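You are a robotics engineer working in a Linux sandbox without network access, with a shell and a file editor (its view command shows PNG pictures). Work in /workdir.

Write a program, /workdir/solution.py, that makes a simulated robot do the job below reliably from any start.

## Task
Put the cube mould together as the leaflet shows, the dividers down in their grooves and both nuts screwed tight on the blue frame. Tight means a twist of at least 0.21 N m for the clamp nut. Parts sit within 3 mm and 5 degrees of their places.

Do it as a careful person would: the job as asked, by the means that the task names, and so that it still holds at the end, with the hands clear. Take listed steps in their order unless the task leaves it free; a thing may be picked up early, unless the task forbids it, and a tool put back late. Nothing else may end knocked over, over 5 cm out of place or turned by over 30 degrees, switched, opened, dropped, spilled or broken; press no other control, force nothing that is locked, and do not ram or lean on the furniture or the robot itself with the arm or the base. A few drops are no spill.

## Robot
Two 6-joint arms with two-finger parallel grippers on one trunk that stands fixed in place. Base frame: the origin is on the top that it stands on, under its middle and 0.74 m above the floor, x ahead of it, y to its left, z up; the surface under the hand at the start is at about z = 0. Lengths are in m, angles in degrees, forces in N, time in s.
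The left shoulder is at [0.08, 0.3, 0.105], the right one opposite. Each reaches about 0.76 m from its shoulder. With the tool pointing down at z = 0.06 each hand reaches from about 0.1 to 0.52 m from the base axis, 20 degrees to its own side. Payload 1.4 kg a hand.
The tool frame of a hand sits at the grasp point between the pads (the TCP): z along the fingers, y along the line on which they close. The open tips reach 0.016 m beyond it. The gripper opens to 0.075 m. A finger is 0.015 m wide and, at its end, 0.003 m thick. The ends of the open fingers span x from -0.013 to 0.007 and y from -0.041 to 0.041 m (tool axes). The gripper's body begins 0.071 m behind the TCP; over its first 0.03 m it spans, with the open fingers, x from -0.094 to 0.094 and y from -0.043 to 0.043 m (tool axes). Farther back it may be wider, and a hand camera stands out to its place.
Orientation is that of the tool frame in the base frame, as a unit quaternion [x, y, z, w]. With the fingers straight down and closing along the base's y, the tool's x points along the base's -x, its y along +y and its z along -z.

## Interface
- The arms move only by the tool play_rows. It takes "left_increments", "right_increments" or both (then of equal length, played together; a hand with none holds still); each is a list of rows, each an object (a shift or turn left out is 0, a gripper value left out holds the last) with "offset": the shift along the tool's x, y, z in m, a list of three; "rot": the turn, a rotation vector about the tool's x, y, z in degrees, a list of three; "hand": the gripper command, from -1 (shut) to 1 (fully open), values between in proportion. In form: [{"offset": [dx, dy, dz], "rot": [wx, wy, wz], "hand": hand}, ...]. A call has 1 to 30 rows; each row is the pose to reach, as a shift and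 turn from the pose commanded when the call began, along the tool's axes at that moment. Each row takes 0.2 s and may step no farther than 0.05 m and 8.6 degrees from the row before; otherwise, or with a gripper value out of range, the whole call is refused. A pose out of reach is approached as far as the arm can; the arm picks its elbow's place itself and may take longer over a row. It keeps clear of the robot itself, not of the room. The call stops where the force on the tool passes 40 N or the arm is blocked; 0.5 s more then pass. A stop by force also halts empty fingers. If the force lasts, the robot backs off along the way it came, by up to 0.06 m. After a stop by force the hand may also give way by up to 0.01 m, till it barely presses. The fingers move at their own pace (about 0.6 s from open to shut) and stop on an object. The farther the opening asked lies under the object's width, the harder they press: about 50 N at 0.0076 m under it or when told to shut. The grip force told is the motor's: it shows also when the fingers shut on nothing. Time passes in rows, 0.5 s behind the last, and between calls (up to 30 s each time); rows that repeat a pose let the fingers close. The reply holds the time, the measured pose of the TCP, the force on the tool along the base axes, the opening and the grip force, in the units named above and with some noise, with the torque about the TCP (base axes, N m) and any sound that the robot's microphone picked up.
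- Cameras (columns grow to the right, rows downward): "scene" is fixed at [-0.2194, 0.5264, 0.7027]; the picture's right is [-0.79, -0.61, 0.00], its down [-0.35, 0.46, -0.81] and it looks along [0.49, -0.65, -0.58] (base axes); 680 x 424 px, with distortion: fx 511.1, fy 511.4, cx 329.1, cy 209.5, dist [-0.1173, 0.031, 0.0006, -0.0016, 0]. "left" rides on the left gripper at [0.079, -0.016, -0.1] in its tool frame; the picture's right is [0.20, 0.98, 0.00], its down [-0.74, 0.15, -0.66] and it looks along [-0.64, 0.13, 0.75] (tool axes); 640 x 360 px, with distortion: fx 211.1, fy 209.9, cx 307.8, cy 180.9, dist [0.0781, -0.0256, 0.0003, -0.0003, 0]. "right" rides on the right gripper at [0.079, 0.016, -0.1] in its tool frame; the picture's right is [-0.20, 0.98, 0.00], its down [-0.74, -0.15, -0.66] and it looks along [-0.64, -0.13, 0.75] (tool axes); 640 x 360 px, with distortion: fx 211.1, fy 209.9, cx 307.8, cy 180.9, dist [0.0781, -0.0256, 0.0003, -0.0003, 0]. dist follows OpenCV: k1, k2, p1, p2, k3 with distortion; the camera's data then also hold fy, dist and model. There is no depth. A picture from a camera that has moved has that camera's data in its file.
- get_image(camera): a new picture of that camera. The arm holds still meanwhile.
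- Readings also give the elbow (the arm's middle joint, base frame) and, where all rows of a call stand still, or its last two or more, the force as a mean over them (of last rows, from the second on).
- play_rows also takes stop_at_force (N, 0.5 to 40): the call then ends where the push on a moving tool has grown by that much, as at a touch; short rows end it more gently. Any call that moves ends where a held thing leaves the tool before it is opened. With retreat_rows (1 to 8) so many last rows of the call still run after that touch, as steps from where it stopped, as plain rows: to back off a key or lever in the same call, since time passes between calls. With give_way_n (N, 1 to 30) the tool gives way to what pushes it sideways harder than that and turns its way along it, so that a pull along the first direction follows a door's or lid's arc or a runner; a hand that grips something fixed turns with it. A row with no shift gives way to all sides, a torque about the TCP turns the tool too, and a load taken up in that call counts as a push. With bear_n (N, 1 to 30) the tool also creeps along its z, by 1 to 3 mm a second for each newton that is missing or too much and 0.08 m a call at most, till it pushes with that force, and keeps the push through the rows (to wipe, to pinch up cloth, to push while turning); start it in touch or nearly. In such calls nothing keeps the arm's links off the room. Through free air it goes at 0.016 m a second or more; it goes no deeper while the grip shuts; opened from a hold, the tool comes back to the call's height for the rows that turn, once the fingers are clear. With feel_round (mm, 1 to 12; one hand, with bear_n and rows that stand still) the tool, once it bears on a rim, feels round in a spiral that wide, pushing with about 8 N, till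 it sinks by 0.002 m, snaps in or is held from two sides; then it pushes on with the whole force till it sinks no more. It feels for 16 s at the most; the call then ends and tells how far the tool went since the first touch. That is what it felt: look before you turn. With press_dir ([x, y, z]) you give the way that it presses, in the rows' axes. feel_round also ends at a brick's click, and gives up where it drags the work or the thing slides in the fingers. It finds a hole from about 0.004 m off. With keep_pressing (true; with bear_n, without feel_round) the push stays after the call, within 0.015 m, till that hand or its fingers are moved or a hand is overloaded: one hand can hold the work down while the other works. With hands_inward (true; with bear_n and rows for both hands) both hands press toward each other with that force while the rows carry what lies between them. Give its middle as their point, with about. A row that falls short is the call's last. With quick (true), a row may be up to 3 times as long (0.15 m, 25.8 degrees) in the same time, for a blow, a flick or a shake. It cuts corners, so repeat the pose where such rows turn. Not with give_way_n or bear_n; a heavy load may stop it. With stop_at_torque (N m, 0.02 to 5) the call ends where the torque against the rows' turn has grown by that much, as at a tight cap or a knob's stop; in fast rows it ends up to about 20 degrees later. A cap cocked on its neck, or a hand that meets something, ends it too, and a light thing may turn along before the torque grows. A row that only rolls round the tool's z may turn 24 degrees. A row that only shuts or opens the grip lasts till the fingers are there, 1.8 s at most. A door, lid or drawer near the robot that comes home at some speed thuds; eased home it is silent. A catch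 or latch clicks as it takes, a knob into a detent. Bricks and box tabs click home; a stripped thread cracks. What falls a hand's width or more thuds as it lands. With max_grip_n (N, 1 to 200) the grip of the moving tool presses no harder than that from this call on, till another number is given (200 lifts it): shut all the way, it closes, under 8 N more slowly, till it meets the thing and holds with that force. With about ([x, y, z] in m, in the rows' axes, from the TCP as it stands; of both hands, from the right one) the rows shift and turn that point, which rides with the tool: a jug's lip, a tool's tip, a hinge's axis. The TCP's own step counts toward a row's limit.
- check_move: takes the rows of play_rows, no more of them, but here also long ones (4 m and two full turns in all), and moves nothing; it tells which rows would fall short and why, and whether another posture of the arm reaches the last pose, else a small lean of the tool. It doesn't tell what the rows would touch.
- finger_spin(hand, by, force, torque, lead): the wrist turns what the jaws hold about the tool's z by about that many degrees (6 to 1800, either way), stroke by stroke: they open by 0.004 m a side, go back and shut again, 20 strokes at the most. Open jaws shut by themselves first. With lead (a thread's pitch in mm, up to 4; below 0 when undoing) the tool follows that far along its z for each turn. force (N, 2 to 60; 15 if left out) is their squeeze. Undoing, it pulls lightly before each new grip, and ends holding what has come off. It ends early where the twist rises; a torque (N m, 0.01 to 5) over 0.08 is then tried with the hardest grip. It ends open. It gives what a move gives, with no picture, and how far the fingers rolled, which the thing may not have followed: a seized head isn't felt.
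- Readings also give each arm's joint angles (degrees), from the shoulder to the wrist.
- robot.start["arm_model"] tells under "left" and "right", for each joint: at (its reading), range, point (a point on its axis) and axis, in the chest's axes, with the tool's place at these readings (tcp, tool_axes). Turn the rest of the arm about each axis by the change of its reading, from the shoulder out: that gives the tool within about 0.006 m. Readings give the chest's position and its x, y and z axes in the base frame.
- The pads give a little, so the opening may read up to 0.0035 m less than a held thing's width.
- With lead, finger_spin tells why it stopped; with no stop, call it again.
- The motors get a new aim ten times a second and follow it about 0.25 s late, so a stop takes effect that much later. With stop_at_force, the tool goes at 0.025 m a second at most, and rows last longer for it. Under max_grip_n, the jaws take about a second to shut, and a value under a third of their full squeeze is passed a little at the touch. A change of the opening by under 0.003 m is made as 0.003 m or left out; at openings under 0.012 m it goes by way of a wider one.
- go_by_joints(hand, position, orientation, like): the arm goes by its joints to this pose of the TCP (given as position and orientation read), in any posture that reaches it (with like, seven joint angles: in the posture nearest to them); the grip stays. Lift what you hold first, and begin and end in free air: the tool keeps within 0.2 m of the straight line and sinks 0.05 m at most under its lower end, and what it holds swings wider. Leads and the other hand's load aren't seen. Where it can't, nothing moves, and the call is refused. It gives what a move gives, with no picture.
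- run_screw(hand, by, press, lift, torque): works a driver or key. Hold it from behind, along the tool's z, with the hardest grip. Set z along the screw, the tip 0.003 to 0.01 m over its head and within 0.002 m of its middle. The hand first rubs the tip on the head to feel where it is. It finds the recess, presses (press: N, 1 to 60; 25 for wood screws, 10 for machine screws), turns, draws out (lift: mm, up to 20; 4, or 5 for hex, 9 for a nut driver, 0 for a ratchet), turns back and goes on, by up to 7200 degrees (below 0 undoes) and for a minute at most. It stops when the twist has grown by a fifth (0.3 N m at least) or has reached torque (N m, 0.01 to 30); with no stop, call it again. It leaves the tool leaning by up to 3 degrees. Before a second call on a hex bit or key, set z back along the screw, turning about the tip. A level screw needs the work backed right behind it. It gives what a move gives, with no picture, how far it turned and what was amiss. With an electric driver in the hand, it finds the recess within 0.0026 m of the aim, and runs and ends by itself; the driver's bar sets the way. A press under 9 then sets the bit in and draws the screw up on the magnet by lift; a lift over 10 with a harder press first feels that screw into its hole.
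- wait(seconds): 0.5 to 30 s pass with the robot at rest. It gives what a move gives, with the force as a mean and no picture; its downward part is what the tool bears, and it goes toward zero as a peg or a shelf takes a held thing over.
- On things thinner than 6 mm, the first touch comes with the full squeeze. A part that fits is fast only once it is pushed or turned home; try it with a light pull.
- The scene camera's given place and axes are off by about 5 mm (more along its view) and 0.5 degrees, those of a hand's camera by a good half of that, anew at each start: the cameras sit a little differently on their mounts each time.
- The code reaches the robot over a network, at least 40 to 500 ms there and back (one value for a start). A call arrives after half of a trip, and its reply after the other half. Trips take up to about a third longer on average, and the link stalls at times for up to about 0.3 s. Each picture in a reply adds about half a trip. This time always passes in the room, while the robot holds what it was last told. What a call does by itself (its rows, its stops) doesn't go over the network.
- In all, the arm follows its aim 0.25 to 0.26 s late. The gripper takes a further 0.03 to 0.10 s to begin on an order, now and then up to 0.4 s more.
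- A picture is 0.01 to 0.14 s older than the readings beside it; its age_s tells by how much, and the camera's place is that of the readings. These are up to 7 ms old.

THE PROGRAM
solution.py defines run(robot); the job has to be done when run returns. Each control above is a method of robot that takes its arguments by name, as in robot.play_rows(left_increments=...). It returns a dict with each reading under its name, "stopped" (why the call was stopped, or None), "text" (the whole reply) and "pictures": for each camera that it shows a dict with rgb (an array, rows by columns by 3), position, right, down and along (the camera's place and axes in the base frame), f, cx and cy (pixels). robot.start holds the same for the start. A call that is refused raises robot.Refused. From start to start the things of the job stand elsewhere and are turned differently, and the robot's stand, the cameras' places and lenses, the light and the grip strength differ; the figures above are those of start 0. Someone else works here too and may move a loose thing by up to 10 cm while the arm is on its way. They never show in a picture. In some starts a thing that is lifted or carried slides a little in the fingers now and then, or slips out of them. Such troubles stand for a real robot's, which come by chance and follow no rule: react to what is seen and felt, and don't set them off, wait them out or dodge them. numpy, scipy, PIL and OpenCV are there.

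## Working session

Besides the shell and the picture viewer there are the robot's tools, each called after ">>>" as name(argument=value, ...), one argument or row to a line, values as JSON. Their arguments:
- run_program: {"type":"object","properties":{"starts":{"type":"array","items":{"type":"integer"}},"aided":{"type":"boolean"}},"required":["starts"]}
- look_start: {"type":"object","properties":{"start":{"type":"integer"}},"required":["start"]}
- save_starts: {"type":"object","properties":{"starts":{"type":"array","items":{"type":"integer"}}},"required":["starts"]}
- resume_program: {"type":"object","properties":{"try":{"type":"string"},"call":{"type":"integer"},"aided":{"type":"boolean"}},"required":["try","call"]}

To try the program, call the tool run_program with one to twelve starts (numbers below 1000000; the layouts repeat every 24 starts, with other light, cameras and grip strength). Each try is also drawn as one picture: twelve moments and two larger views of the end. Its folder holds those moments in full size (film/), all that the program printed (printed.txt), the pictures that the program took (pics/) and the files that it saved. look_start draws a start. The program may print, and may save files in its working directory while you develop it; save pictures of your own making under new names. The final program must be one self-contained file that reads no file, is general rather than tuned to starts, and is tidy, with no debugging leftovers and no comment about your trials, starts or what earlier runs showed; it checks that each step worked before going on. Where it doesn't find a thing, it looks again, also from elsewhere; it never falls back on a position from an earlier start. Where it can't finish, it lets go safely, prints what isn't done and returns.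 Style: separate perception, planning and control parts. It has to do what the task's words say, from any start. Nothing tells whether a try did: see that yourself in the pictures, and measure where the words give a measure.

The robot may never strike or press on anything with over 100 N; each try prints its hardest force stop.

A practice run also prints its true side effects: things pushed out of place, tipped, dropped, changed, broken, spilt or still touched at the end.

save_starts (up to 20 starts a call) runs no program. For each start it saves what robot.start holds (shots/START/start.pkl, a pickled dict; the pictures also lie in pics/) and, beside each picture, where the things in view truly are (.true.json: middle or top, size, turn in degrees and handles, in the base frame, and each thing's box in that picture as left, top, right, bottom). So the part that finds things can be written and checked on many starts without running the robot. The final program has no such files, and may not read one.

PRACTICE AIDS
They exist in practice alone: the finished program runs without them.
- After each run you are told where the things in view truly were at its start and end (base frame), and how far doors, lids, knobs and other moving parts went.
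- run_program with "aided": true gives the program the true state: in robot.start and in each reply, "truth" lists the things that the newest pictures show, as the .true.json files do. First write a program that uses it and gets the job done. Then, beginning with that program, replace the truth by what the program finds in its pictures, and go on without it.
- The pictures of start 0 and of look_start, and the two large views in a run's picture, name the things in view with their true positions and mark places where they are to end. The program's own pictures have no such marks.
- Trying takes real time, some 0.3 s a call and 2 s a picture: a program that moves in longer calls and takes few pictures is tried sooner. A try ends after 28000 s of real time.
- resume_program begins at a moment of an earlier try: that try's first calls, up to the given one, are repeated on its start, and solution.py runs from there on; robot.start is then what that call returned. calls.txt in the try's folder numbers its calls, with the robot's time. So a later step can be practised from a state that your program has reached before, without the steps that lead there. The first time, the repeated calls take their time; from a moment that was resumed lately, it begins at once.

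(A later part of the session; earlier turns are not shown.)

```bash
cd /workdir; cat src/g_job.py
```

```text
# ======================================================================================
# Control: keeping track of the things
# ======================================================================================

# A thing that turns out to be farther than this from where it was thought to be calls for a new plan.
MOVED = 0.008


class Scout:
    """Moves the cameras so as to find the things, to keep their poses known and to calibrate the arms."""

    def __init__(self, robot):
        self.robot, self.world, self.random = robot, World(), np.random.default_rng(1)
        world = self.world
        self.arms = {side: Arm(robot, world, side) for side in SIDES}
        shapes = LEAFLET, BASE, FRAME, HOLDER, WALL, WALL, NUT, NUT
        self.leaflet, self.base, _, self.holder, *_ = map(world.add, shapes)
        self.homes = [(DIVIDER, self.holder, flat_pose(x, 0, 0, SLOT_FLOOR)) for x in SLOTS]
        for shape, parent, local in self.homes:
            world.put(world.add(shape), parent, local, spread((0.5, 1.5, 0.2), (0.3, 1.5, 1)))
        self.examined = set()

    @property
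    def missing(self):
        """The lost things that should still stand on the table."""
        return [thing for thing in self.world.listed if thing.lost and not thing.fallen]

    @property
    def unexamined(self):
        """The things that stand on the table and have not been seen from near."""
        return [thing for thing in self.world.things
                if thing.parent is None and not thing.fallen and thing not in self.examined | {self.base}]

    def lose(self, thing):
        """Notes that a thing may have fallen, somewhere near its last pose."""
        thing.parent, thing.local, thing.lost, thing.fallen = None, self.world.pose(thing), True, True

    def keep_above(self, floor):
        """Takes the hands above a level, and keeps them there on their ways."""
        for arm in self.arms.values():
            arm.rise(max(floor + 0.02 + TIP - arm.tool[2, 3], 0))
        self.world.floor = max(self.world.floor, floor)

    def park(self, side):
        arm = self.arms[side]
        if travel_length(arm.joints, self.world.parking[side][0]) > 0.03:
            arm.travel(self.world.parking[side], None if arm.load else FULL_GAP)

    def visit(self, side, postures, opening=None):
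        """Takes one arm to one of the postures, with the other one out of the way."""
        self.park(other_side(side))
        self.arms[side].travel(postures, opening)
        return self.arms[side]

    def bring(self, side, tool, opening=None):
        """Takes one hand to a true pose, with the other arm out of the way."""
        self.park(other_side(side))
        self.arms[side].go_to(tool, opening)
        return self.arms[side]

    def view_of(self, points, sides, distances):
        """A picture of some points from the first arm that can take one, or None."""
        for side, farther in itertools.product(sides, (0.0, 0.12)):
            self.park(other_side(side))
            postures = viewpoints(self.world, side, points, np.add(distances, farther), self.random)
            try:
                return self.visit(side, postures).look()
            except NoRoute:
                continue
        return None

    def outline(self, thing):
        return apply(self.world.pose(thing), some(thing.shape.edges[:, :3], 30))

    def survey(self):
        """Finds all things and calibrates both arms."""
        world = self.world
        world.floor = STUD_TOP
        view = world.view("scene", self.robot.start["pictures"]["scene"])
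        spot(world, view, self.leaflet)
        map_room(world, find_table(world, view))
        spot(world, view, self.base)
        for side, arm in self.arms.items():
            arm.rise(0.03)
            arm.follow([folded(side, arm.joints[0])])
        for _ in range(3):
            try:
                return self.get_bearings()
            except Trouble as trouble:
                print(f"Trouble: {trouble}")
                self.base.lost = True
        raise Failure("the mould base could not be looked at")

    def get_bearings(self):
        """Finds the base, calibrates both arms by it and looks for the other things."""
        self.world.floor = STUD_TOP
        self.search([self.leaflet, self.base])
        if self.base.lost:
            raise Trouble("the mould base is not to be seen")
        self.world.floor = WALL_TOP
        for side in SIDES:
            self.calibrate(side)
        self.search(self.missing)

    def calibrate(self, side):
        """Looks at the base from unlike postures, which shows how the arm's joints and camera really sit."""
        world, visited = self.world, []
        self.park(other_side(side))
        for count in range(4):
            postures = []
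            for distances in ((0.16, 0.3), (0.25, 0.38), (0.35, 0.55))[count == 0:]:
                postures = postures or list(itertools.islice(
                    viewpoints(world, side, self.outline(self.base), distances, self.random), 12))
            if visited:
                postures.sort(key=lambda joints: -min(np.abs(joints - seen) @ (1, 1, 1, 1, 2, 1) for seen in visited))
            view = self.visit(side, postures).look()
            visited.append(view.joints)
            self.check_base(view, widest=35 if count < 2 else 12)
            world.observe_fingers(view)
            if count >= 2:
                self.take_stock(view)

    def check_base(self, view, others=(), widest=12):
        """Fits the base with what is on it, and other things, to a picture. A moved base is found anew."""
        world, before, was = self.world, self.world.snapshot(), self.world.pose(self.base)
        matches = world.observe(view, [*others, *world.family(self.base)], widest)
        own, fitted = matches[len(others):], world.snapshot()
        if not refuted(own, 0.75):
            return matches[:len(others)]
        world.restore(before)
        share = spot(world, view, self.base, was)
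        shift = separation(world.pose(self.base), was)[0]
        if not refuted(own) and (share < agreement(own) + 0.12 or shift < 3 * MM):
            world.restore(fitted)
            return matches[:len(others)]
        if not share:
            self.search([self.base])
        if others and (not share or shift > MOVED):
            raise Trouble("the mould base is not where it was")
        return world.observe(view, others, widest) if others else []

    def take_stock(self, view):
        """Looks for the missing things in a picture, and takes a good look at those that it shows well."""
        world = self.world
        for thing in self.missing:
            spot(world, view, thing)
        for thing in self.unexamined if view.camera in SIDES else []:
            if well_seen(world, view, thing):
                before = world.snapshot()
                if spot(world, view, thing, world.pose(thing)):
                    self.examined.add(thing)
                else:
                    world.restore(before)

    def examine(self):
        """Takes a near look at each thing that has only been seen from afar."""
        world = self.world
        for _ in range(16):
            if not self.unexamined:
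                break
            thing = min(self.unexamined, key=lambda thing: world.pose(thing)[1, 3])
            side = nearest_side(world.pose(thing)[:3, 3])
            view = self.view_of(self.outline(thing), (side, other_side(side)), (0.17, 0.3))
            self.examined.add(thing)
            if view:
                before = world.snapshot()
                if spot(world, view, thing, world.pose(thing)):
                    self.take_stock(view)
                elif thing is self.leaflet:
                    world.restore(before)
                else:
                    self.examined.remove(thing)
                    self.search([thing])
        world.floor = 0.0

    def search(self, wanted):
        """Looks for lost things from the scene camera and then patch by patch from the hands, near ones first."""
        world, floor = self.world, self.world.floor
        if not wanted:
            return
        self.examined -= set(wanted)
        self.keep_above(WALL_TOP)
        for side in SIDES:
            self.park(side)
        views = [world.view("scene", self.robot.get_image(camera="scene")["pictures"]["scene"])]
        self.take_stock(views[0])
        for swing, side in itertools.product((0, -35, 35), SIDES):
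            if self.leaflet in wanted and self.leaflet.lost:
                with contextlib.suppress(NoRoute):
                    views.append(self.visit(side, [folded(side, swing * DEG, 20 * DEG)]).look())
                    self.take_stock(views[-1])
        for _ in range(2):
            patches = PATCHES[world.table.distance(balls(PATCHES.mean(1))) < -0.02]
            while True:
                sought = [thing for thing in wanted if thing.lost and thing is not self.leaflet]
                for view in views if sought else []:
                    patches = patches[~Overview(world, view).shows(patches)]
                if not sought or not len(patches):
                    break
                last = sought[0].local[:2, 3] if sought[0].local[:2, 3].any() else (0.3, 0.0)
                index = np.linalg.norm(patches.mean(1) - last, axis=1).argmin()
                points, patches = np.c_[patches[index], np.zeros(patches.shape[1])], np.delete(patches, index, axis=0)
                views = [view for view in [self.view_of(points, [nearest_side(points.mean(0))], (0.24, 0.36))] if view]
                for view in views:
                    self.take_stock(view)
        world.floor = floor

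    def retrieve(self, thing):
        """Looks for a thing that may lie in any way: round its last place, and then farther and farther off."""
        world, shape, tried = self.world, thing.shape, []
        self.keep_above(STUD_TOP)
        last = shape.ground_point(thing.local)
        places = np.c_[PATCHES.mean(1), np.zeros(len(PATCHES))]
        places = sorted(places[world.table.distance(places) < -0.05], key=lambda place: np.linalg.norm(place - last))
        for place in [last] + places:
            if any(np.linalg.norm(place - other) < 0.15 for other in tried):
                continue
            tried.append(place)
            sights = self.look_round(thing, place + np.c_[circle(shape.solids.radius + 0.05), np.zeros(16)], 3)
            frame = find_fallen(world, sights)
            if frame is not None:
                sights += self.look_round(thing, apply(frame, some(shape.balls[:, :3], 40)), 2)
                frame = find_fallen(world, sights)
            if frame is not None:
                return self.note_lie(thing, frame)
        raise Failure(f"a {shape.name} is not to be seen")

    def look_round(self, thing, points, count):
        """What some pictures of these points, from unlike places, tell of a fallen thing."""
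        world, side, sights = self.world, nearest_side(points.mean(0)), []

        def novelty(joints):
            eye = arm_frames(side, joints)[-1] @ MOUNT[side]
            return min((separation(eye, sight.eye)[0] for sight in sights), default=0)
        self.park(other_side(side))
        ranges = np.array([(0.16, 0.28), (0.28, 0.4)]) + thing.shape.solids.radius
        postures = itertools.chain.from_iterable(viewpoints(world, side, points, span, self.random) for span in ranges)
        postures = list(itertools.islice(postures, 24))
        with contextlib.suppress(NoRoute):
            for _ in range(count):
                opening = None if world.load(side) else FULL_GAP
                arm = self.visit(side, sorted(postures, key=novelty, reverse=True), opening)
                sights.append(Sight(world, arm.look(), thing, points.mean(0)))
        return sights

    def note_lie(self, thing, frame):
        """Notes the pose of a thing that fell. It may have come to sit in a slot or its place, or to stand firmly."""
        world, shape = self.world, thing.shape
        frame = max((frame @ variant for variant in HANDLING[shape].turns), key=lambda frame: frame[2, 2])
        if shape is NUT:
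            frame = frame @ flat_pose(0, 0, np.arctan2(frame[2, 1], frame[2, 0]))
        thing.fallen = False
        for kind, parent, local in self.homes:
            miss, axis = inverse(world.pose(parent) @ local) @ frame, X if shape is DIVIDER else Z
            if (kind is shape and abs(axis @ miss[:3, :3] @ axis) > 0.96 and (shape is DIVIDER or miss[2, 2] > 0)
                    and np.linalg.norm(apply(miss, shape.solids.centre) - shape.solids.centre) < 0.008):
                return world.put(thing, parent, local, spread(2, (5, 5, 2)))
        if shape is not DIVIDER and frame[2, 2] > np.cos(8 * DEG) and frame[2, 3] < 5 * MM:
            self.examined.discard(thing)
            return world.put(thing, None, flat_pose(*frame[:2, 3], yaw_of(frame)), resting(3, 3))
        thing.fallen = True
        return world.put(thing, None, frame, spread(1.5, 2))


# ======================================================================================
# Control: the job
# ======================================================================================

GRIPPED = spread((1.3, 0.12, 0.8), (0.2, 1, 0.2))
IN_HAND = spread((3, 0.03, 3), (0.05, 5, 0.05))
SETTLED = spread((0.4, 0.4, 0.25), (0.3, 0.2, 0.3))
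UNSETTLED = spread((0.5, 0.5, 3), (1.5, 1.5, 0.4))
STROKE_STEP = 4 * DEG
TIGHT = 0.21


class Place:
    """Where on the base a part belongs, and how far above that its feet first meet their guides."""

    def __init__(self, shape, local, guided, feet, sway):
        self.shape, self.local, self.guided, self.feet, self.sway = shape, local, guided, np.array(feet), sway
        self.approach = guided + (0.018 if shape is DIVIDER else 0.014)
        self.thing = None


def mould_places():
    """The places in the order of the leaflet's steps."""
    def ends(x, y=0):
        return (x, y, 0), (-x, -y, 0)
    return [[Place(WALL, flat_pose(0, y, yaw, PLATE), PIN_TOP - PLATE, ends(PIN_X), (2, 1.5, 0.5))
             for y, yaw in ((PIN_Y, 0), (-PIN_Y, np.pi))],
            [Place(DIVIDER, flat_pose(x, 0, 0, PLATE), WALL_HEIGHT, ends(0, DIVIDER_WIDTH / 2), (2, 1.2, 0.7))
             for x in GROOVES],
            [Place(FRAME, flat_pose(0, 0, 0, WALL_TOP), STUD_TOP - WALL_TOP, ends(STUD_X), (1.5, 1.5, 0.5))],
            [Place(NUT, flat_pose(x, 0, 0, THREAD_START), STUD_TOP - THREAD_START, ends(0), (1.5, 1.5, 3))
             for x in (-STUD_X, STUD_X)]]


class Job(Scout):
    """Puts the mould together."""

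    def __init__(self, robot):
        super().__init__(robot)
        self.steps, self.twists, self.unconfirmed, self.setbacks = mould_places(), {}, {}, collections.Counter()
        self.homes += [(place.shape, self.base, place.local) for places in self.steps for place in places]

    def work(self):
        self.survey()
        for places in self.steps:
            for _ in places:
< truncated lines 311-452 >
...rld.put(thing, arm.side, inverse(grasp.tool @ nudge(sliding)), GRIPPED).pinch = grasp.pinch
        return True

    def hand_over(self, handover):
        """Passes a thing from one hand to the other in the air."""
        world, thing, taking = self.world, handover.thing, handover.taking
        giver, taker = self.arms[handover.giving.side], self.arms[taking.side]

        def tool():
            return world.pose(thing) @ taking.tool
        if not giver.load:
            self.take_up(thing, handover.giving, np.eye(4))
        self.bring(giver.side, giver.tool_for(handover.frame))
        giver.settle([giver.tool_for(handover.frame)], 2 * MM, 2)
        taker.go_to(drawn_back(tool(), STAND_OFF), taking.pinch.opening)
        for share in (1, 0.5):
            taker.settle([drawn_back(tool(), share * STAND_OFF)], 2 * MM, 1)
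            fit_load(world, taker.look(), thing, IN_HAND)
        taker.settle([tool()], 1.5 * MM, 2)
        taken = self.close_on(taker, thing, taking, tool())
        if taken:
            taker.sag[:3], held = giver.sag[:3], taker.tool
            taker.trace([held])
            giver.relax()
            giver.grip(handover.giving.pinch.release)
        free = giver if taken else taker
        free.trace([drawn_back(free.tool, share * STAND_OFF) for share in (0.5, 0.9)])
        if not taken:
            raise Trouble(f"the {thing.shape.name} was not taken over")

    def check_load(self, arm, sigma):
        """Looks how the thing lies in the hand, and where the base is. Tells whether the thing could be made out."""
        view, was = arm.look(), self.world.pose(self.base)
        if not fit_load(self.world, view, arm.load, sigma):
            return False
        self.check_base(view, widest=22)
        if separation(self.world.pose(self.base), was)[0] > MOVED or self.base.lost:
            raise Trouble("the mould base is not where it was")
        return True

    def set_down(self, arm, frame):
        """Sets the thing in the hand down on the table."""
        world, thing = self.world, arm.load
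        self.bring(arm.side, arm.tool_for(raised(frame, LIFT)))
        if not thing.fallen:
            self.check_load(arm, IN_HAND)
        arm.settle([arm.tool_for(raised(frame, 0.012))], 1.2 * MM, 3)
        self.press_down(arm, frame)
        self.let_go(arm, None, frame, resting(3, 3))
        if thing.fallen or thing.shape is DIVIDER:
            self.lose(thing)
        elif not spot(world, arm.look(), thing, frame):
            raise Trouble(f"the {thing.shape.name} did not stay where it was set down")

    def press_down(self, arm, frame):
        """Lowers the thing in the hand until it rests at this pose, with a light push."""
        arm.trace([arm.tool_for(raised(frame, -0.0045 - max(arm.sag[2], 0)))], 0.004)

    def let_go(self, arm, parent, local, sigma):
        thing = arm.load
        arm.relax()
        arm.grip(thing.pinch.release)
        self.world.put(thing, parent, local, sigma)
        arm.rise(LIFT)

    def put_in(self, arm, place):
        """Brings the thing in the hand to its place on the base, lets go and checks that it sits there."""
        world, thing = self.world, arm.load

        def local():
            return self.groove_pose(place) if thing.shape is DIVIDER else place.local

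        def goal(height=0.0):
            return raised(world.pose(self.base) @ local(), height)
        lead_in = self.lead_into_grooves if thing.shape is DIVIDER else self.lead_over_pegs
        for attempt in range(4):
            if attempt == 2 or world.doubt(self.base, arm.side) > 1.5 * MM:
                self.check_base(self.view_of(self.outline(self.base), [arm.side], (0.16, 0.3)) or arm.look())
            if attempt != 1:
                self.bring(arm.side, arm.tool_for(goal(place.approach)))
            entered = self.check_load(arm, IN_HAND) and lead_in(arm, place, goal, attempt)
            if entered and self.push_home(arm, place, goal):
                break
            arm.settle([arm.tool_for(goal(place.approach))], 2 * MM, 1, 0.005)
        else:
            self.setbacks[thing] += 1
            self.unload(arm)
            raise Trouble(f"the {thing.shape.name} does not go into its place")
        thing.fallen = False
        self.let_go(arm, self.base, local(), UNSETTLED)
        world.loosen(self.base, resting(0.3, 0.2) * SIDEWAYS)
        view = arm.look()
        if not self.sits(thing, view):
            view = self.view_of(self.outline(thing), (arm.side, other_side(arm.side)), (0.13, 0.22))
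            if not view or not self.sits(thing, view):
                self.check_base(view or arm.look(), [thing])
                raise Trouble(f"the {thing.shape.name} does not sit in its place")
        world.put(thing, self.base, thing.local, SETTLED)
        self.check_base(view)
        place.thing = thing

    def sits(self, thing, view):
        """Whether a picture shows a thing level and at the height that it should have."""
        before = self.world.snapshot()
        matches = self.check_base(view, [thing])
        miss = self.world.value(thing)
        self.world.restore(before)
        return not refuted(matches) and -4 * MM < miss[2] < 2.5 * MM and np.linalg.norm(miss[3:5]) < 3 * DEG

    def groove_pose(self, place):
        """The pose of a divider between the grooves as the walls really stand."""
        walls = [self.world.local_pose(wall.thing) for wall in self.steps[0]]
        left, right = (apply(wall, (place.local[0, 3] * np.sign(wall[0, 0]), -GROOVE_DEPTH, WALL_HEIGHT))
                       for wall in walls)
        return flat_pose(*(left + right)[:2] / 2, np.arctan2(right[0] - left[0], left[1] - right[1]), PLATE)

    def depths(self, arm, feet, level):
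        """How far these points of the thing in the hand are below a level."""
        return level - apply(self.world.pose(arm.load), feet)[:, 2]

    def work_in(self, arm, entry, feet, level, sway, sizes=(0, 1, 1.3, 1.6, 2, 2.4)):
        """Bears lightly toward the entry pose and sways wider and wider, until the feet are below the level."""
        phases = np.arange(1, 17) * np.pi / 4
        for count, size in enumerate(sizes):
            waves = np.c_[np.sin(phases), np.cos(phases) * (-1) ** count, np.sin(1.5 * phases)]
            frames = [displaced(entry, np.r_[turn(Z * yaw_of(entry)) @ (x, y, 0), 0, 0, yaw])
                      for x, y, yaw in waves * sway * (MM, MM, DEG) * size if size]
            arm.trace([arm.tool_for(frame) for frame in frames + [entry]], 0.004 if size else 0.002)
            if self.depths(arm, feet, level).min() > 0:
                return True
            arm.allow_for_miss(arm.tool_for(entry), 0.6 * SIDEWAYS)
        return False

    def lead_over_pegs(self, arm, place, goal, attempt):
        """Gets the holes of a wall, the frame or a nut over their pins or studs."""
        arm.settle([arm.tool_for(goal(place.guided + 0.005))])
        self.check_load(arm, IN_HAND / 3)
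        arm.settle([arm.tool_for(goal(place.guided + 0.004))], 1.2 * MM, 2)
        return self.work_in(arm, goal(place.guided - 0.008), place.feet, goal(place.guided - 0.0025)[2, 3], place.sway,
                            (0, 1, 1.3, 1.6, 2, 2.4)[attempt > 0:])

    def lead_into_grooves(self, arm, place, goal, attempt):
        """Gets one lower corner of a divider into its groove, and then the other."""
        def tilted(sign, outward, height, tilt):
            motion = np.r_[0, sign * outward, WALL_HEIGHT + height, -sign * tilt * DEG, 0, 0]
            return goal() @ nudge(motion, sign * place.feet[0])

        def cost(sign):
            tools = [arm.tool_for(tilted(sign, 0, height, 12)) for height in (0.008, -0.008)]
            reach = reach_cost(self.world, arm.side, tools)
            space = Space(self.world, arm.side, arm.gap, [arm.load])
            return reach + (crowding_cost(space, tools) if reach < np.inf else 0)
        signs = sorted((1, -1), key=cost)
        sign = signs[attempt % 2 if cost(signs[1]) < np.inf else 0]
        arm.settle([arm.tool_for(tilted(sign, -0.0015, 0.005, 12))])
        self.check_load(arm, IN_HAND / 3)
        arm.settle([arm.tool_for(tilted(sign, -0.0015, 0.004, 12))], 1.2 * MM, 2)
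        corner = sign * place.feet[0]
        if not self.work_in(arm, tilted(sign, -0.0015, -0.007, 12), [corner], WALL_TOP - 0.002, (2, 0, 0)):
            return False
        arm.trace([arm.tool_for(tilted(sign, 0.0005, -0.008, 11)), arm.tool_for(tilted(sign, 0.001, -0.009, 6))], 0.003)
        if not self.work_in(arm, tilted(sign, 0.001, -0.0125, 4), place.feet, WALL_TOP - 0.002, place.sway):
            return False
        arm.trace([arm.tool_for(goal(WALL_HEIGHT - 0.018))], 0.003)
        return True

    def push_home(self, arm, place, goal):
        """Makes sure that the thing in the hand is in its guides, and lowers it bit by bit all the way."""
        seen = self.check_load(arm, IN_HAND * (0.2, 1, 0.5, 1, 1, 1))
        if not seen or self.depths(arm, place.feet, goal(place.guided)[2, 3]).min() < 1.5 * MM:
            return False
        middle = [place.feet.mean(0)]
        while (height := -self.depths(arm, middle, goal()[2, 3])[0]) > 0.006:
            level = goal(height - 0.003)[2, 3]
            if not self.work_in(arm, goal(height - 0.01), middle, level, place.sway, (0, 0.6, 1, 1.4)):
                return False
        self.press_down(arm, goal())
        return True

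    def clamp(self, nuts):
        """Screws the nuts down. Neither is tightened before both are near the frame, or it would tip the frame."""
        for nut, gap in zip(nuts, (0.6 * MM, 0.1 * MM)):
            self.persist(lambda: self.run_down(nut, gap), 4)
        for nut in nuts * 2:
            self.persist(lambda: self.tighten(nut), 4)

    def seat_of(self, nut):
        return self.world.pose(self.base) @ flat_pose(nut.local[0, 3], 0, 0, FRAME_TOP)

    def reach_for(self, nut):
        """Brings an open hand round a nut on its stud. Returns the arm and the tool poses of its stroke."""
        world = self.world
        side, stroke = plan_strokes(world, nut, self.seat_of(nut), STROKE_STEP)
        if side is None:
            raise Trouble("no way was found to turn a nut")
        arm = self.arms[side]
        if np.linalg.norm(arm.tool[:3, 3] - self.seat_of(nut)[:3, 3]) > 0.032:
            entry = stroke[stroke_entry(world, side, self.seat_of(nut), stroke)]
            self.leave_nuts()
            self.bring(side, raised(self.seat_of(nut) @ entry, 0.03), NUT_PINCH.release)
            if refuted(self.check_base(arm.look(), [nut])):
                raise Trouble("a nut is not on its stud")
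            arm.settle([raised(self.seat_of(nut) @ entry, 0.026)], 2 * MM, 1)
            arm.settle([self.seat_of(nut) @ entry], 1.5 * MM, 2)
        return arm, stroke

    def leave_nuts(self):
        for arm in self.arms.values():
            if arm.tool[2, 3] < FRAME_TOP + 0.035:
                arm.rise(0.03)

    def regrip(self, arm, nut, stroke):
        """Turns the open hand back to the start of its stroke and grips the nut. Returns the stroke's true poses."""
        tools = [self.seat_of(nut) @ tool for tool in stroke]
        here = np.argmin([separation(tool, arm.tool)[1] for tool in tools])
        arm.settle(tools[here:0:-1] + tools[:1], 1.8 * MM, 2, ROW_SHIFT)
        arm.grip(0)
        if abs(arm.gap - NUT_PINCH.width) > 2.5 * MM:
            raise Trouble("a nut was not gripped")
        return tools

    def run_down(self, nut, gap):
        """Turns a nut until it is this far above the frame. Tells whether a look bears that out."""
        world = self.world
        arm, stroke = self.reach_for(nut)
        for count in itertools.count():
            turns = (nut.local[2, 3] - FRAME_TOP - gap) / THREAD_PITCH
            steps = min(int(turns * 2 * np.pi / STROKE_STEP), len(stroke) - 1)
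            if steps < 5:
                break
            arm.trace(self.regrip(arm, nut, stroke)[:steps + 1], ROW_SHIFT)
            nut.local = raised(nut.local, -steps * STROKE_STEP * THREAD_PITCH / (2 * np.pi))
            arm.grip(NUT_PINCH.release)
            if count % 3 == 0:
                self.check_base(arm.look(), [nut])
        before = world.snapshot()
        world.loosen(nut, spread((0, 0, 3), 0))
        self.check_base(arm.look(), [nut])
        height = world.local_pose(nut)[2, 3]
        world.restore(before)
        if height > nut.local[2, 3] + 2 * MM:
            nut.local = raised(nut.local, height - nut.local[2, 3] - MM)
            return False
        return True

    def tighten(self, nut):
        """Turns a nut on until the fingers slip on it. Tells whether the twist was well beyond tight."""
        arm, stroke = self.reach_for(nut)
        resisted = nut in self.twists
        for _ in range(int(3 * np.pi / STROKE_STEP / len(stroke)) + 1):
            tools, twists = self.regrip(arm, nut, stroke), []
            index = 0
            while index < len(tools) - 1 and len(twists) < 16:
                ahead = tools[index + 1:index + (2 if resisted else 9)]
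                arm.trace(ahead, ROW_SHIFT)
                index += len(ahead)
                resisted = resisted or arm.moment[2] > 0.16
                twists += [arm.moment[2]] * bool(resisted)
            arm.play(line(arm.aim, displaced(arm.measured, arm.sag), 0.006))
            arm.grip(NUT_PINCH.release)
            if len(twists) > 1 and sorted(twists)[-2] > TIGHT + 0.09:
                self.twists[nut] = sorted(twists)[-2]
                return True
        return False

    def finish(self):
        """Puts down what is in a hand, takes the hands clear and says what is not done."""
        for arm in self.arms.values():
            with contextlib.suppress(Trouble):
                if arm.load:
                    self.unload(arm)
        with contextlib.suppress(Trouble):
            self.leave_nuts()
        for side in SIDES:
            with contextlib.suppress(Trouble):
                self.park(side)
        undone = [f"a {place.shape.name} is not in its place"
                  for places in self.steps for place in places if not place.thing]
        undone += ["a nut is not tight" for place in self.steps[-1] if place.thing and place.thing not in self.twists]
        print("Not done: " + "; ".join(undone) if undone else "The mould is assembled.")

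    def unload(self, arm):
        """Sets the thing in the hand down on a free spot, upright unless it has fallen."""
        planner = Planner(self.world, arm.load)
        lies = [UPRIGHT] + [ROLLED, ROLLED_BACK, PITCHED, UPSIDE_DOWN] * arm.load.fallen
        transfer = next(filter(None, map(planner.set_aside, lies)), None)
        if transfer:
            self.set_down(self.hold(transfer), transfer.goal.local)


def run(robot):
    job = Job(robot)
    try:
        job.work()
    except (Failure, Trouble, robot.Refused) as reason:
        print(f"Giving up: {reason}")
    job.finish()
```

```bash
cd /workdir; sed -n 305,456p src/g_job.py
```

```text
        self.homes += [(place.shape, self.base, place.local) for places in self.steps for place in places]

    def work(self):
        self.survey()
        for places in self.steps:
            for _ in places:
                self.persist(lambda: self.mount_one(places), 20)
        self.clamp([place.thing for place in self.steps[-1]])

    def persist(self, action, tries):
        """Repeats an action until it reports success, and clears up after each trouble."""
        reason = "it did not get done"
        for _ in range(tries):
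            try:
                self.recover()
                if action():
                    return
            except Trouble as trouble:
                reason = str(trouble)
                print(f"Trouble: {reason}")
                self.back_off()
        raise Failure(reason)

    def back_off(self):
        """Takes the hands up from their work, and notes a thing that is no longer in a hand."""
        for arm in self.arms.values():
            if arm.load_gone:
                self.lose(arm.load)
            with contextlib.suppress(Trouble):
                if not arm.load and arm.gap < NUT_PINCH.release:
                    arm.grip(arm.gap + 0.012)
                if arm.tool[2, 3] < 0.13:
                    arm.rise(0.05)

    def recover(self):
        """Finds what has been lost since the survey."""
        self.search([thing for thing in self.missing if thing is not self.leaflet])
        for thing in self.world.listed:
            if thing.lost and thing.shape in HANDLING:
                self.retrieve(thing)
            elif thing.lost and thing is not self.leaflet:
                raise Failure(f"the {thing.shape.name} is not to be seen")
        self.examine()
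        if any(thing is not self.leaflet for thing in self.missing):
            raise Trouble("a thing was found and then missed again")

    def mount_one(self, places):
        """Does one transfer toward filling these places. Tells whether it filled one."""
        world, shape, mounted = self.world, places[0].shape, [place.thing for place in places]
        things = [thing for thing in world.things if thing.shape is shape and thing not in mounted]
        things = self.most_urgent(things)
        transfer, place = plan_next(world, things, self.base, [place for place in places if not place.thing])
        handover = not transfer and shape is WALL and plan_handover(world, things[0])
        if handover:
            self.hand_over(handover)
        elif not transfer:
            self.setbacks.update(things[:1])
            if things[0].parent in SIDES:
                self.unload(self.arms[things[0].parent])
            elif things[0].fallen:
                self.lose(things[0])
            self.examined.discard(things[0].root)
            raise Trouble(f"no way was found to bring a {shape.name} to its place")
        elif place:
            self.put_in(self.hold(transfer), place)
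        else:
            self.set_down(self.hold(transfer), transfer.goal.local)
        return place is not None

    def most_urgent(self, things):
        """A thing in a hand comes first, then one that has fallen.

        One that gave trouble waits for the others, unless it lies in their way on the base.
        """
        fewest = min(self.setbacks[thing] for thing in things)
        easy = [thing for thing in things if self.setbacks[thing] == fewest]
        held = [thing for thing in things if thing.parent in SIDES]
        fallen = [thing for thing in [*filter(self.over_base, things), *easy] if thing.fallen]
        return held or fallen[:1] or easy

    def over_base(self, thing):
        points = apply(inverse(self.world.pose(self.base)) @ self.world.pose(thing), thing.shape.balls[:, :3])
        return (np.abs(points[:, :2]) < BASE.solids.high[:2]).all(1).any()

    def hold(self, transfer):
        """Has an arm hold the thing of a transfer, with the thing's frame chosen as the goal has it."""
        thing = transfer.thing
        if thing.parent not in SIDES:
            self.take_up(thing, transfer.grasp, transfer.start_turn)
        thing.local = thing.local @ inverse(transfer.goal_turn)
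        return self.arms[thing.parent]

    def take_up(self, thing, grasp, variant):
        """Makes sure where a thing is, grips it and lifts it."""
        world, root = self.world, thing.root

        def tool():
            return world.pose(thing) @ variant @ grasp.tool
        planned = tool()
        arm = self.bring(grasp.side, hovering(planned, LIFT), grasp.pinch.opening)
        self.confirm(thing, arm.look())
        shift, angle = separation(tool(), planned)
        if root.lost or thing.lost or shift > MOVED or angle > 5 * DEG:
            raise Trouble(f"the {root.shape.name} is not where it was")
        arm.settle([hovering(tool(), LIFT - 0.006)], 2 * MM, 1)
        arm.trace([hovering(tool(), 0.004)])
        arm.settle([raised(tool(), -1.5 * MM * thing.fallen)], 1.5 * MM, 2)
        if arm.tool[2, 3] > tool()[2, 3] + 0.008 or not self.close_on(arm, thing, grasp, tool()):
            self.setbacks[thing] += 1
            arm.relax()
            self.lose(thing)
            raise Trouble(f"the {thing.shape.name} was not gripped")
        arm.sag = np.zeros(6)
        lifted = raised(arm.tool, LIFT)
        arm.trace([lifted])
        arm.allow_for_miss(lifted)
        arm.trace([lifted])

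    def confirm(self, thing, view):
        """Corrects the pose of a thing by the picture of the hand that hovers over it, or notes it as lost.

        A thing that was missed in this way before, and then found at the same place, is taken to be there.
        """
        world, root, before, was = self.world, thing.root, self.world.snapshot(), self.world.pose(thing.root)
        if root is self.base:
            world.loosen(thing, spread(1, 2))
            if refuted(self.check_base(view, [thing])):
                self.lose(thing)
            return
        if not thing.fallen:
            spot(world, view, root, was)
        elif mean_sign([Sight(world, view, thing, thing.shape.ground_point(was))], was) < -0.2:
            self.lose(thing)
        if root.lost:
            place = root.shape.ground_point(was)
            if np.linalg.norm(place - self.unconfirmed.get(root, np.inf)) < MOVED:
                world.restore(before)
            self.unconfirmed[root] = place

    def close_on(self, arm, thing, grasp, tool):
        """Shuts a hand that is meant to be at this tool pose. Tells whether it now holds the thing."""
        arm.grip(0)
        if abs(arm.gap - grasp.pinch.width) > (4 if thing.fallen else 2.5) * MM:
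            arm.grip(grasp.pinch.opening)
            return False
        miss = inverse(tool) @ arm.tool
        sliding = np.r_[miss[:3, 3], turn_of(miss)] * (1, 0, 1, 0, 1, 0)
        self.world.put(thing, arm.side, inverse(grasp.tool @ nudge(sliding)), GRIPPED).pinch = grasp.pinch
        return True

    def hand_over(self, handover):
        """Passes a thing from one hand to the other in the air."""
```

```bash
cd /workdir; cat runs/039_start217/printed.txt; sed -n 55,110p runs/039_start217/calls.txt | cut -c1-220; ls runs/039_start217; cat dev/harness.py
```

```text
Trouble: the right arm was stopped: stopped in row 11 (right hand): the held thing left the tool; the commanded pose is now the measured one
Trouble: the wall was not gripped
Trouble: the wall does not go into its place
Trouble: the wall does not go into its place
Trouble: the wall does not go into its place
Trouble: the wall does not go into its place
Trouble: the wall does not go into its place
Trouble: the wall does not go into its place
Trouble: the wall does not go into its place
Trouble: the wall does not go into its place
Trouble: the wall does not go into its place
Trouble: the wall does not go into its place
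Trouble: the wall does not go into its place
Trouble: the wall does not go into its place
Trouble: the wall does not go into its place
Trouble: the wall does not go into its place
Trouble: the wall does not go into its place
Trouble: the wall does not go into its place
Trouble: the wall does not go into its place
Giving up: the wall does not go into its place
Not done: a wall is not in its place; a wall is not in its place; a divider is not in its place; a divider is not in its place; a divider is not in its place; a divider is not in its place; a frame is not in its place; a nut is not in its place; a nut is not in its place
55 122.9 s play_rows
56 123.0 s get_image
57 128.5 s play_rows
58 128.6 s get_image
59 132.1 s play_rows
60 132.2 s get_image
61 140.5 s play_rows
62 140.6 s get_image
63 144.0 s play_rows
64 144.1 s get_image
65 170.6 s play_rows
66 170.7 s get_image
67 172.3 s play_rows
68 173.5 s play_rows
69 175.2 s play_rows
70 176.2 s play_rows
71 177.4 s play_rows
72 178.4 s play_rows
73 181.1 s play_rows
74 182.7 s play_rows
75 183.7 s play_rows
76 184.5 s play_rows
77 186.3 s play_rows
78 186.4 s get_image
79 189.8 s play_rows
80 189.9 s get_image
81 195.9 s play_rows
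82 196.0 s get_image
83 203.5 s play_rows
84 203.6 s get_image
85 206.2 s play_rows
86 206.4 s get_image
87 224.1 s play_rows
88 227.2 s play_rows
89 227.3 s get_image
90 229.1 s play_rows
91 230.1 s play_rows
92 231.7 s play_rows
93 232.7 s play_rows
94 234.3 s play_rows
95 236.2 s play_rows
96 237.3 s play_rows
97 240.0 s play_rows
98 240.1 s get_image
99 241.9 s play_rows
100 242.9 s play_rows
101 245.0 s play_rows
102 245.8 s play_rows
103 247.4 s play_rows
104 249.2 s play_rows
105 249.3 s get_image
106 253.4 s play_rows
107 258.9 s play_rows
108 259.0 s get_image
109 260.9 s play_rows
110 261.9 s play_rows
calls.txt
film
film.png
pics
printed.txt
solution.py

# ---- development only ----
import pickle, time, traceback, zlib
np.set_printoptions(precision=2,suppress=True,linewidth=200)
class Tape:
    def __init__(s,robot):
        s.robot=robot;s.Refused=robot.Refused;s.start=robot.start;s.log=[('start',{},robot.start)];s.truth=robot.start.get('truth');s.n=0
    def __getattr__(s,name):
        def call(**kw):
            s.n+=1
            try: rep=getattr(s.robot,name)(**kw)
            except s.Refused as e:
                s.log.append((name,kw,('refused',str(e))));raise
            s.log.append((name,kw,rep))
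            if rep.get('truth'): s.truth=rep['truth']
            snd=[l for l in rep.get('text','').split('\n') if 'sound' in l or 'heard' in l]
            if snd: say('SOUND',snd)
            ln=[l for l in rep.get('text','').split('\n') if 'leant' in l or 'ramm' in l]
            if ln and not getattr(LOG,'x',0) and sum('LEANT' in l for l in LOG)<3: print('LEANT',ln[0])
            return rep
        return call
    def dump(s): pickle.dump(s.log,open('tape.pkl','wb'))
def e6(A,B):
    d=inverse(B)@A;return np.r_[d[:3,3]/MM,turn_of(d)/DEG].round(1)
LOG=[];TAPE=[None];_print=print
def say(*a): LOG.append(f'[{TAPE[0].n}] '+' '.join(str(x) for x in a))
def print(*a):
    say('PRINT',*a)
    if not str(a[0]).startswith(('Trouble','INJECT')): _print(f'[{TAPE[0].n}]',str(a[0])[:700 if 'File' in str(a[0]) else 90])
def wrapm(cls,name,before=None,after=None):
    f=getattr(cls,name)
    def g(s,*a,**k):
        if before: say(name,before(s,*a,**k))
        r=f(s,*a,**k)
        if after: say(' ',name,after(s,r,*a,**k))
        return r
    setattr(cls,name,g)
def P3(F): return f'({F[0,3]:.3f},{F[1,3]:.3f},{F[2,3]:.3f},{yaw_of(F)/DEG:.0f})'
def ms(M): return ' '.join(f'{m.thing.shape.name}:{m.agreeing.sum()}/{len(m.edges)}' for m in M)
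_spot=spot
def spot(w,v,t,guess=None):
    r=_spot(w,v,t,guess)
    if r or guess is not None: say('  spot',v.camera,t.shape.name,r and P3(w.pose(t)),r and ms([w.last.get(t)] if w.last.get(t) else []),'' if guess is None or not r else e6(w.pose(t),guess))
    return r
World.last={}
_obs=World.observe
def obs(s,v,things,widest=12):
    M=_obs(s,v,things,widest);s.lastM=M;return M
World.observe=obs
wrapm(Scout,'check_base',None,lambda s,r,v,others=(),widest=12:ms(s.world.lastM)+' '+' '.join(str(np.r_[s.world.value(t)[:3]/MM,s.world.value(t)[3:]/DEG].round(1)) for t in others))
_fl=fit_load
def fit_load(w,v,t,sigma):
    r=_fl(w,v,t,sigma);say('  load',r,ms(w.lastM),np.r_[w.value(t)[:3]/MM,w.value(t)[3:]/DEG][[0,2,4]].round(1));return r
wrapm(Scout,'search',lambda s,w:[t.shape.name for t in w],lambda s,r,w:[t.shape.name for t in s.missing])
wrapm(Scout,'calibrate',None,lambda s,r,side:(side,(s.world.value((side,'zero'))/DEG).round(1)))
wrapm(Job,'hold',lambda s,t:f'{t.thing.shape.name} {t.grasp.side} cost {t.cost:.1f} -> {"base" if t.goal.parent else "table"} {P3(t.goal.local)} up {t.goal.local[2,:3].round(0)}')
wrapm(Job,'take_up',lambda s,t,g,v:f'{t.shape.name} {g.side} lean {tilt_of(s.world.pose(t)@v@g.tool)/DEG:.0f} at {g.tool[:3,3]/MM} width {g.pinch.width/MM:.0f} fallen {t.fallen}',lambda s,r,t,g,v:(lambda a:f'gap {a.gap} sag {a.sag[:3]/MM} F {a.force} M {a.moment}')(s.arms[g.side]))
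wrapm(Job,'close_on',None,lambda s,r,a,t,g,tool:f'{r} gap {a.gap} miss {e6(a.tool,tool)}')
wrapm(Job,'hand_over',lambda s,h:f'{h.giving.side} cost {h.cost:.1f} {P3(h.frame)}',lambda s,r,h:'done')
_ff=find_fallen
def find_fallen(w,S):
    r=_ff(w,S);c=None if r is None else apply(r,S[0].shape.solids.centre)
    say('find_fallen',len(S),'none' if r is None else f'{S[0].shape.name} {(c/MM).round(0)} up {r[2,:3]} '+str([(np.array(u["centre"])*1000).round(0).tolist()+[u.get("tilt")] for u in TAPE[0].truth or [] if np.linalg.norm(u["centre"]-c)<0.03 and S[0].shape.name in u["name"]]));return r
_ms=mean_sign
def mean_sign(S,F):
    r=_ms(S,F);say('  sign',len(S),round(r,2));return r
wrapm(Job,'work_in',None,lambda s,r,a,entry,feet,level,*x:f'{r} depth {s.depths(a,feet,level)/MM} miss {e6(s.world.pose(a.load),entry)} F {a.force}')
wrapm(Job,'press_down',None,lambda s,r,a,f:f'miss {e6(s.world.pose(a.load),f)} F {a.force}')
wrapm(Job,'put_in',None,lambda s,r,a,p:f'{p.shape.name} {e6(s.world.local_pose(p.thing),p.local)}')
wrapm(Job,'reach_for',None,lambda s,r,n:f'{r[0].side} span {4*len(r[1])-4} lean {tilt_of(r[1][0])/DEG:.0f}')
wrapm(Job,'run_down',None,lambda s,r,n,g:r)
wrapm(Job,'tighten',None,lambda s,r,n:(r,s.twists.get(n)))
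_run=run
def run(robot):
    TAPE[0]=robot=Tape(robot);t0=time.process_time()
    try: _run(robot)
    except Exception: print(traceback.format_exc()[-700:])
    finally:
        say('cpu',round(time.process_time()-t0));open('log.txt','w').write('\n'.join(LOG)+'\n');robot.dump()
```

```bash
cd /workdir; ls runs/039_start217/pics | head -80 | tr '\n' ' '; cat /tmp/v.py; ls dev; cat dev/graft.py | head -40
```

```text
000_left.json 000_left.png 000_right.json 000_right.png 000_scene.json 000_scene.png 012_scene.json 012_scene.png 015_left.json 015_left.png 017_left.json 017_left.png 020_left.json 020_left.png 023_left.json 023_left.png 027_right.json 027_right.png 030_right.json 030_right.png 032_right.json 032_right.png 034_right.json 034_right.png 037_right.json 037_right.png 040_right.json 040_right.png 043_right.json 043_right.png 047_left.json 047_left.png 050_left.json 050_left.png 054_right.json 054_right.png 065_right.json 065_right.png 073_right.json 073_right.png 076_right.json 076_right.png 078_right.json 078_right.png 081_right.json 081_right.png 083_right.json 083_right.png 086_right.json 086_right.png 099_right.json 099_right.png 1009_right.json 1009_right.png 1012_right.json 1012_right.png 101_right.json 101_right.png 1022_right.json 1022_right.png 1024_right.json 1024_right.png 1028_right.json 1028_right.png 1039_right.json 1039_right.png 1044_right.json 1044_right.png 104_right.json 104_right.png 1055_right.json 1055_right.png 1064_right.json 1064_right.png 1068_right.json 1068_right.png 106_right.json 106_right.png 1079_right.json 1079_right.png import sys,re;sys.path.insert(0,'/workdir/dev')
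from rp import *
ims=[]
for d in sorted(glob.glob(f'/workdir/runs/{sys.argv[1]}_start*')):
    st=int(d.split('start')[1]);L=tp(st,sys.argv[1]);log=open(d+'/log.txt').read()
    a=int(re.findall(r'\[(\d+)\]   put_in divider',log)[-1]);b=int(re.findall(r'\[(\d+)\]   put_in frame',log)[-1])
    best=max(((min(sum(int(x)>=8 for x in re.findall(r'divider:(\d+)/',l)),5),sum(int(x) for x in re.findall(r'divider:(\d+)/',l))),int(n)) for n,l in re.findall(r'\[(\d+)\]   check_base (base.*)',log) if a<=int(n)<=b)
    ims.append(lab(cv2.resize(tim(L,best[1])[:300,60:580],None,fx=.8,fy=.8,interpolation=cv2.INTER_AREA),st))
mont(ims,'/workdir/pics/m.png',3)
D.py
S.py
arm0.py
build.py
drop1.py
dumpfits.py
dv.py
ed.py
edge.py
errfit.py
errmodel.py
exp1.py
exp2.py
exp3.py
exp4.py
exp5.py
exp6.py
ff.py
final_032.py
final_037.py
fingerfit.py
fp.py
geo1.py
graft.py
harness.py
inj.py
kin.py
kin0.py
lib0.py
lr.py
mk.sh
mock.py
mont.py
probe.py
rp.py
src_032
tables.pkl
"""replays a try with its own program, with some definitions replaced by the present ones from the given call on"""
import sys,ast;sys.path.insert(0,'/workdir/dev')
from rp import *
def graft(ns,names):
    tree=ast.parse(open('/tmp/final.py').read())
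    for node in tree.body:
        nm=getattr(node,'name',None) or (isinstance(node,ast.Assign) and getattr(node.targets[0],'id',None))
        if nm in names: exec(compile(ast.Module([node],[]),'/tmp/final.py','exec'),ns)
def state(st,call,names,run='*',early=(),at=0):
    def hook(ns,R):
        if early:
            v=ns['World'].view
            def view(s,*a):
                if R.n>=at and not ns.get('_g'): ns['_g']=1;graft(ns,early)
                return v(s,*a)
            ns['World'].view=view
    ns,job,_,L=rp(st,call,run=run,hook=hook);graft(ns,names);return ns,job,L
```

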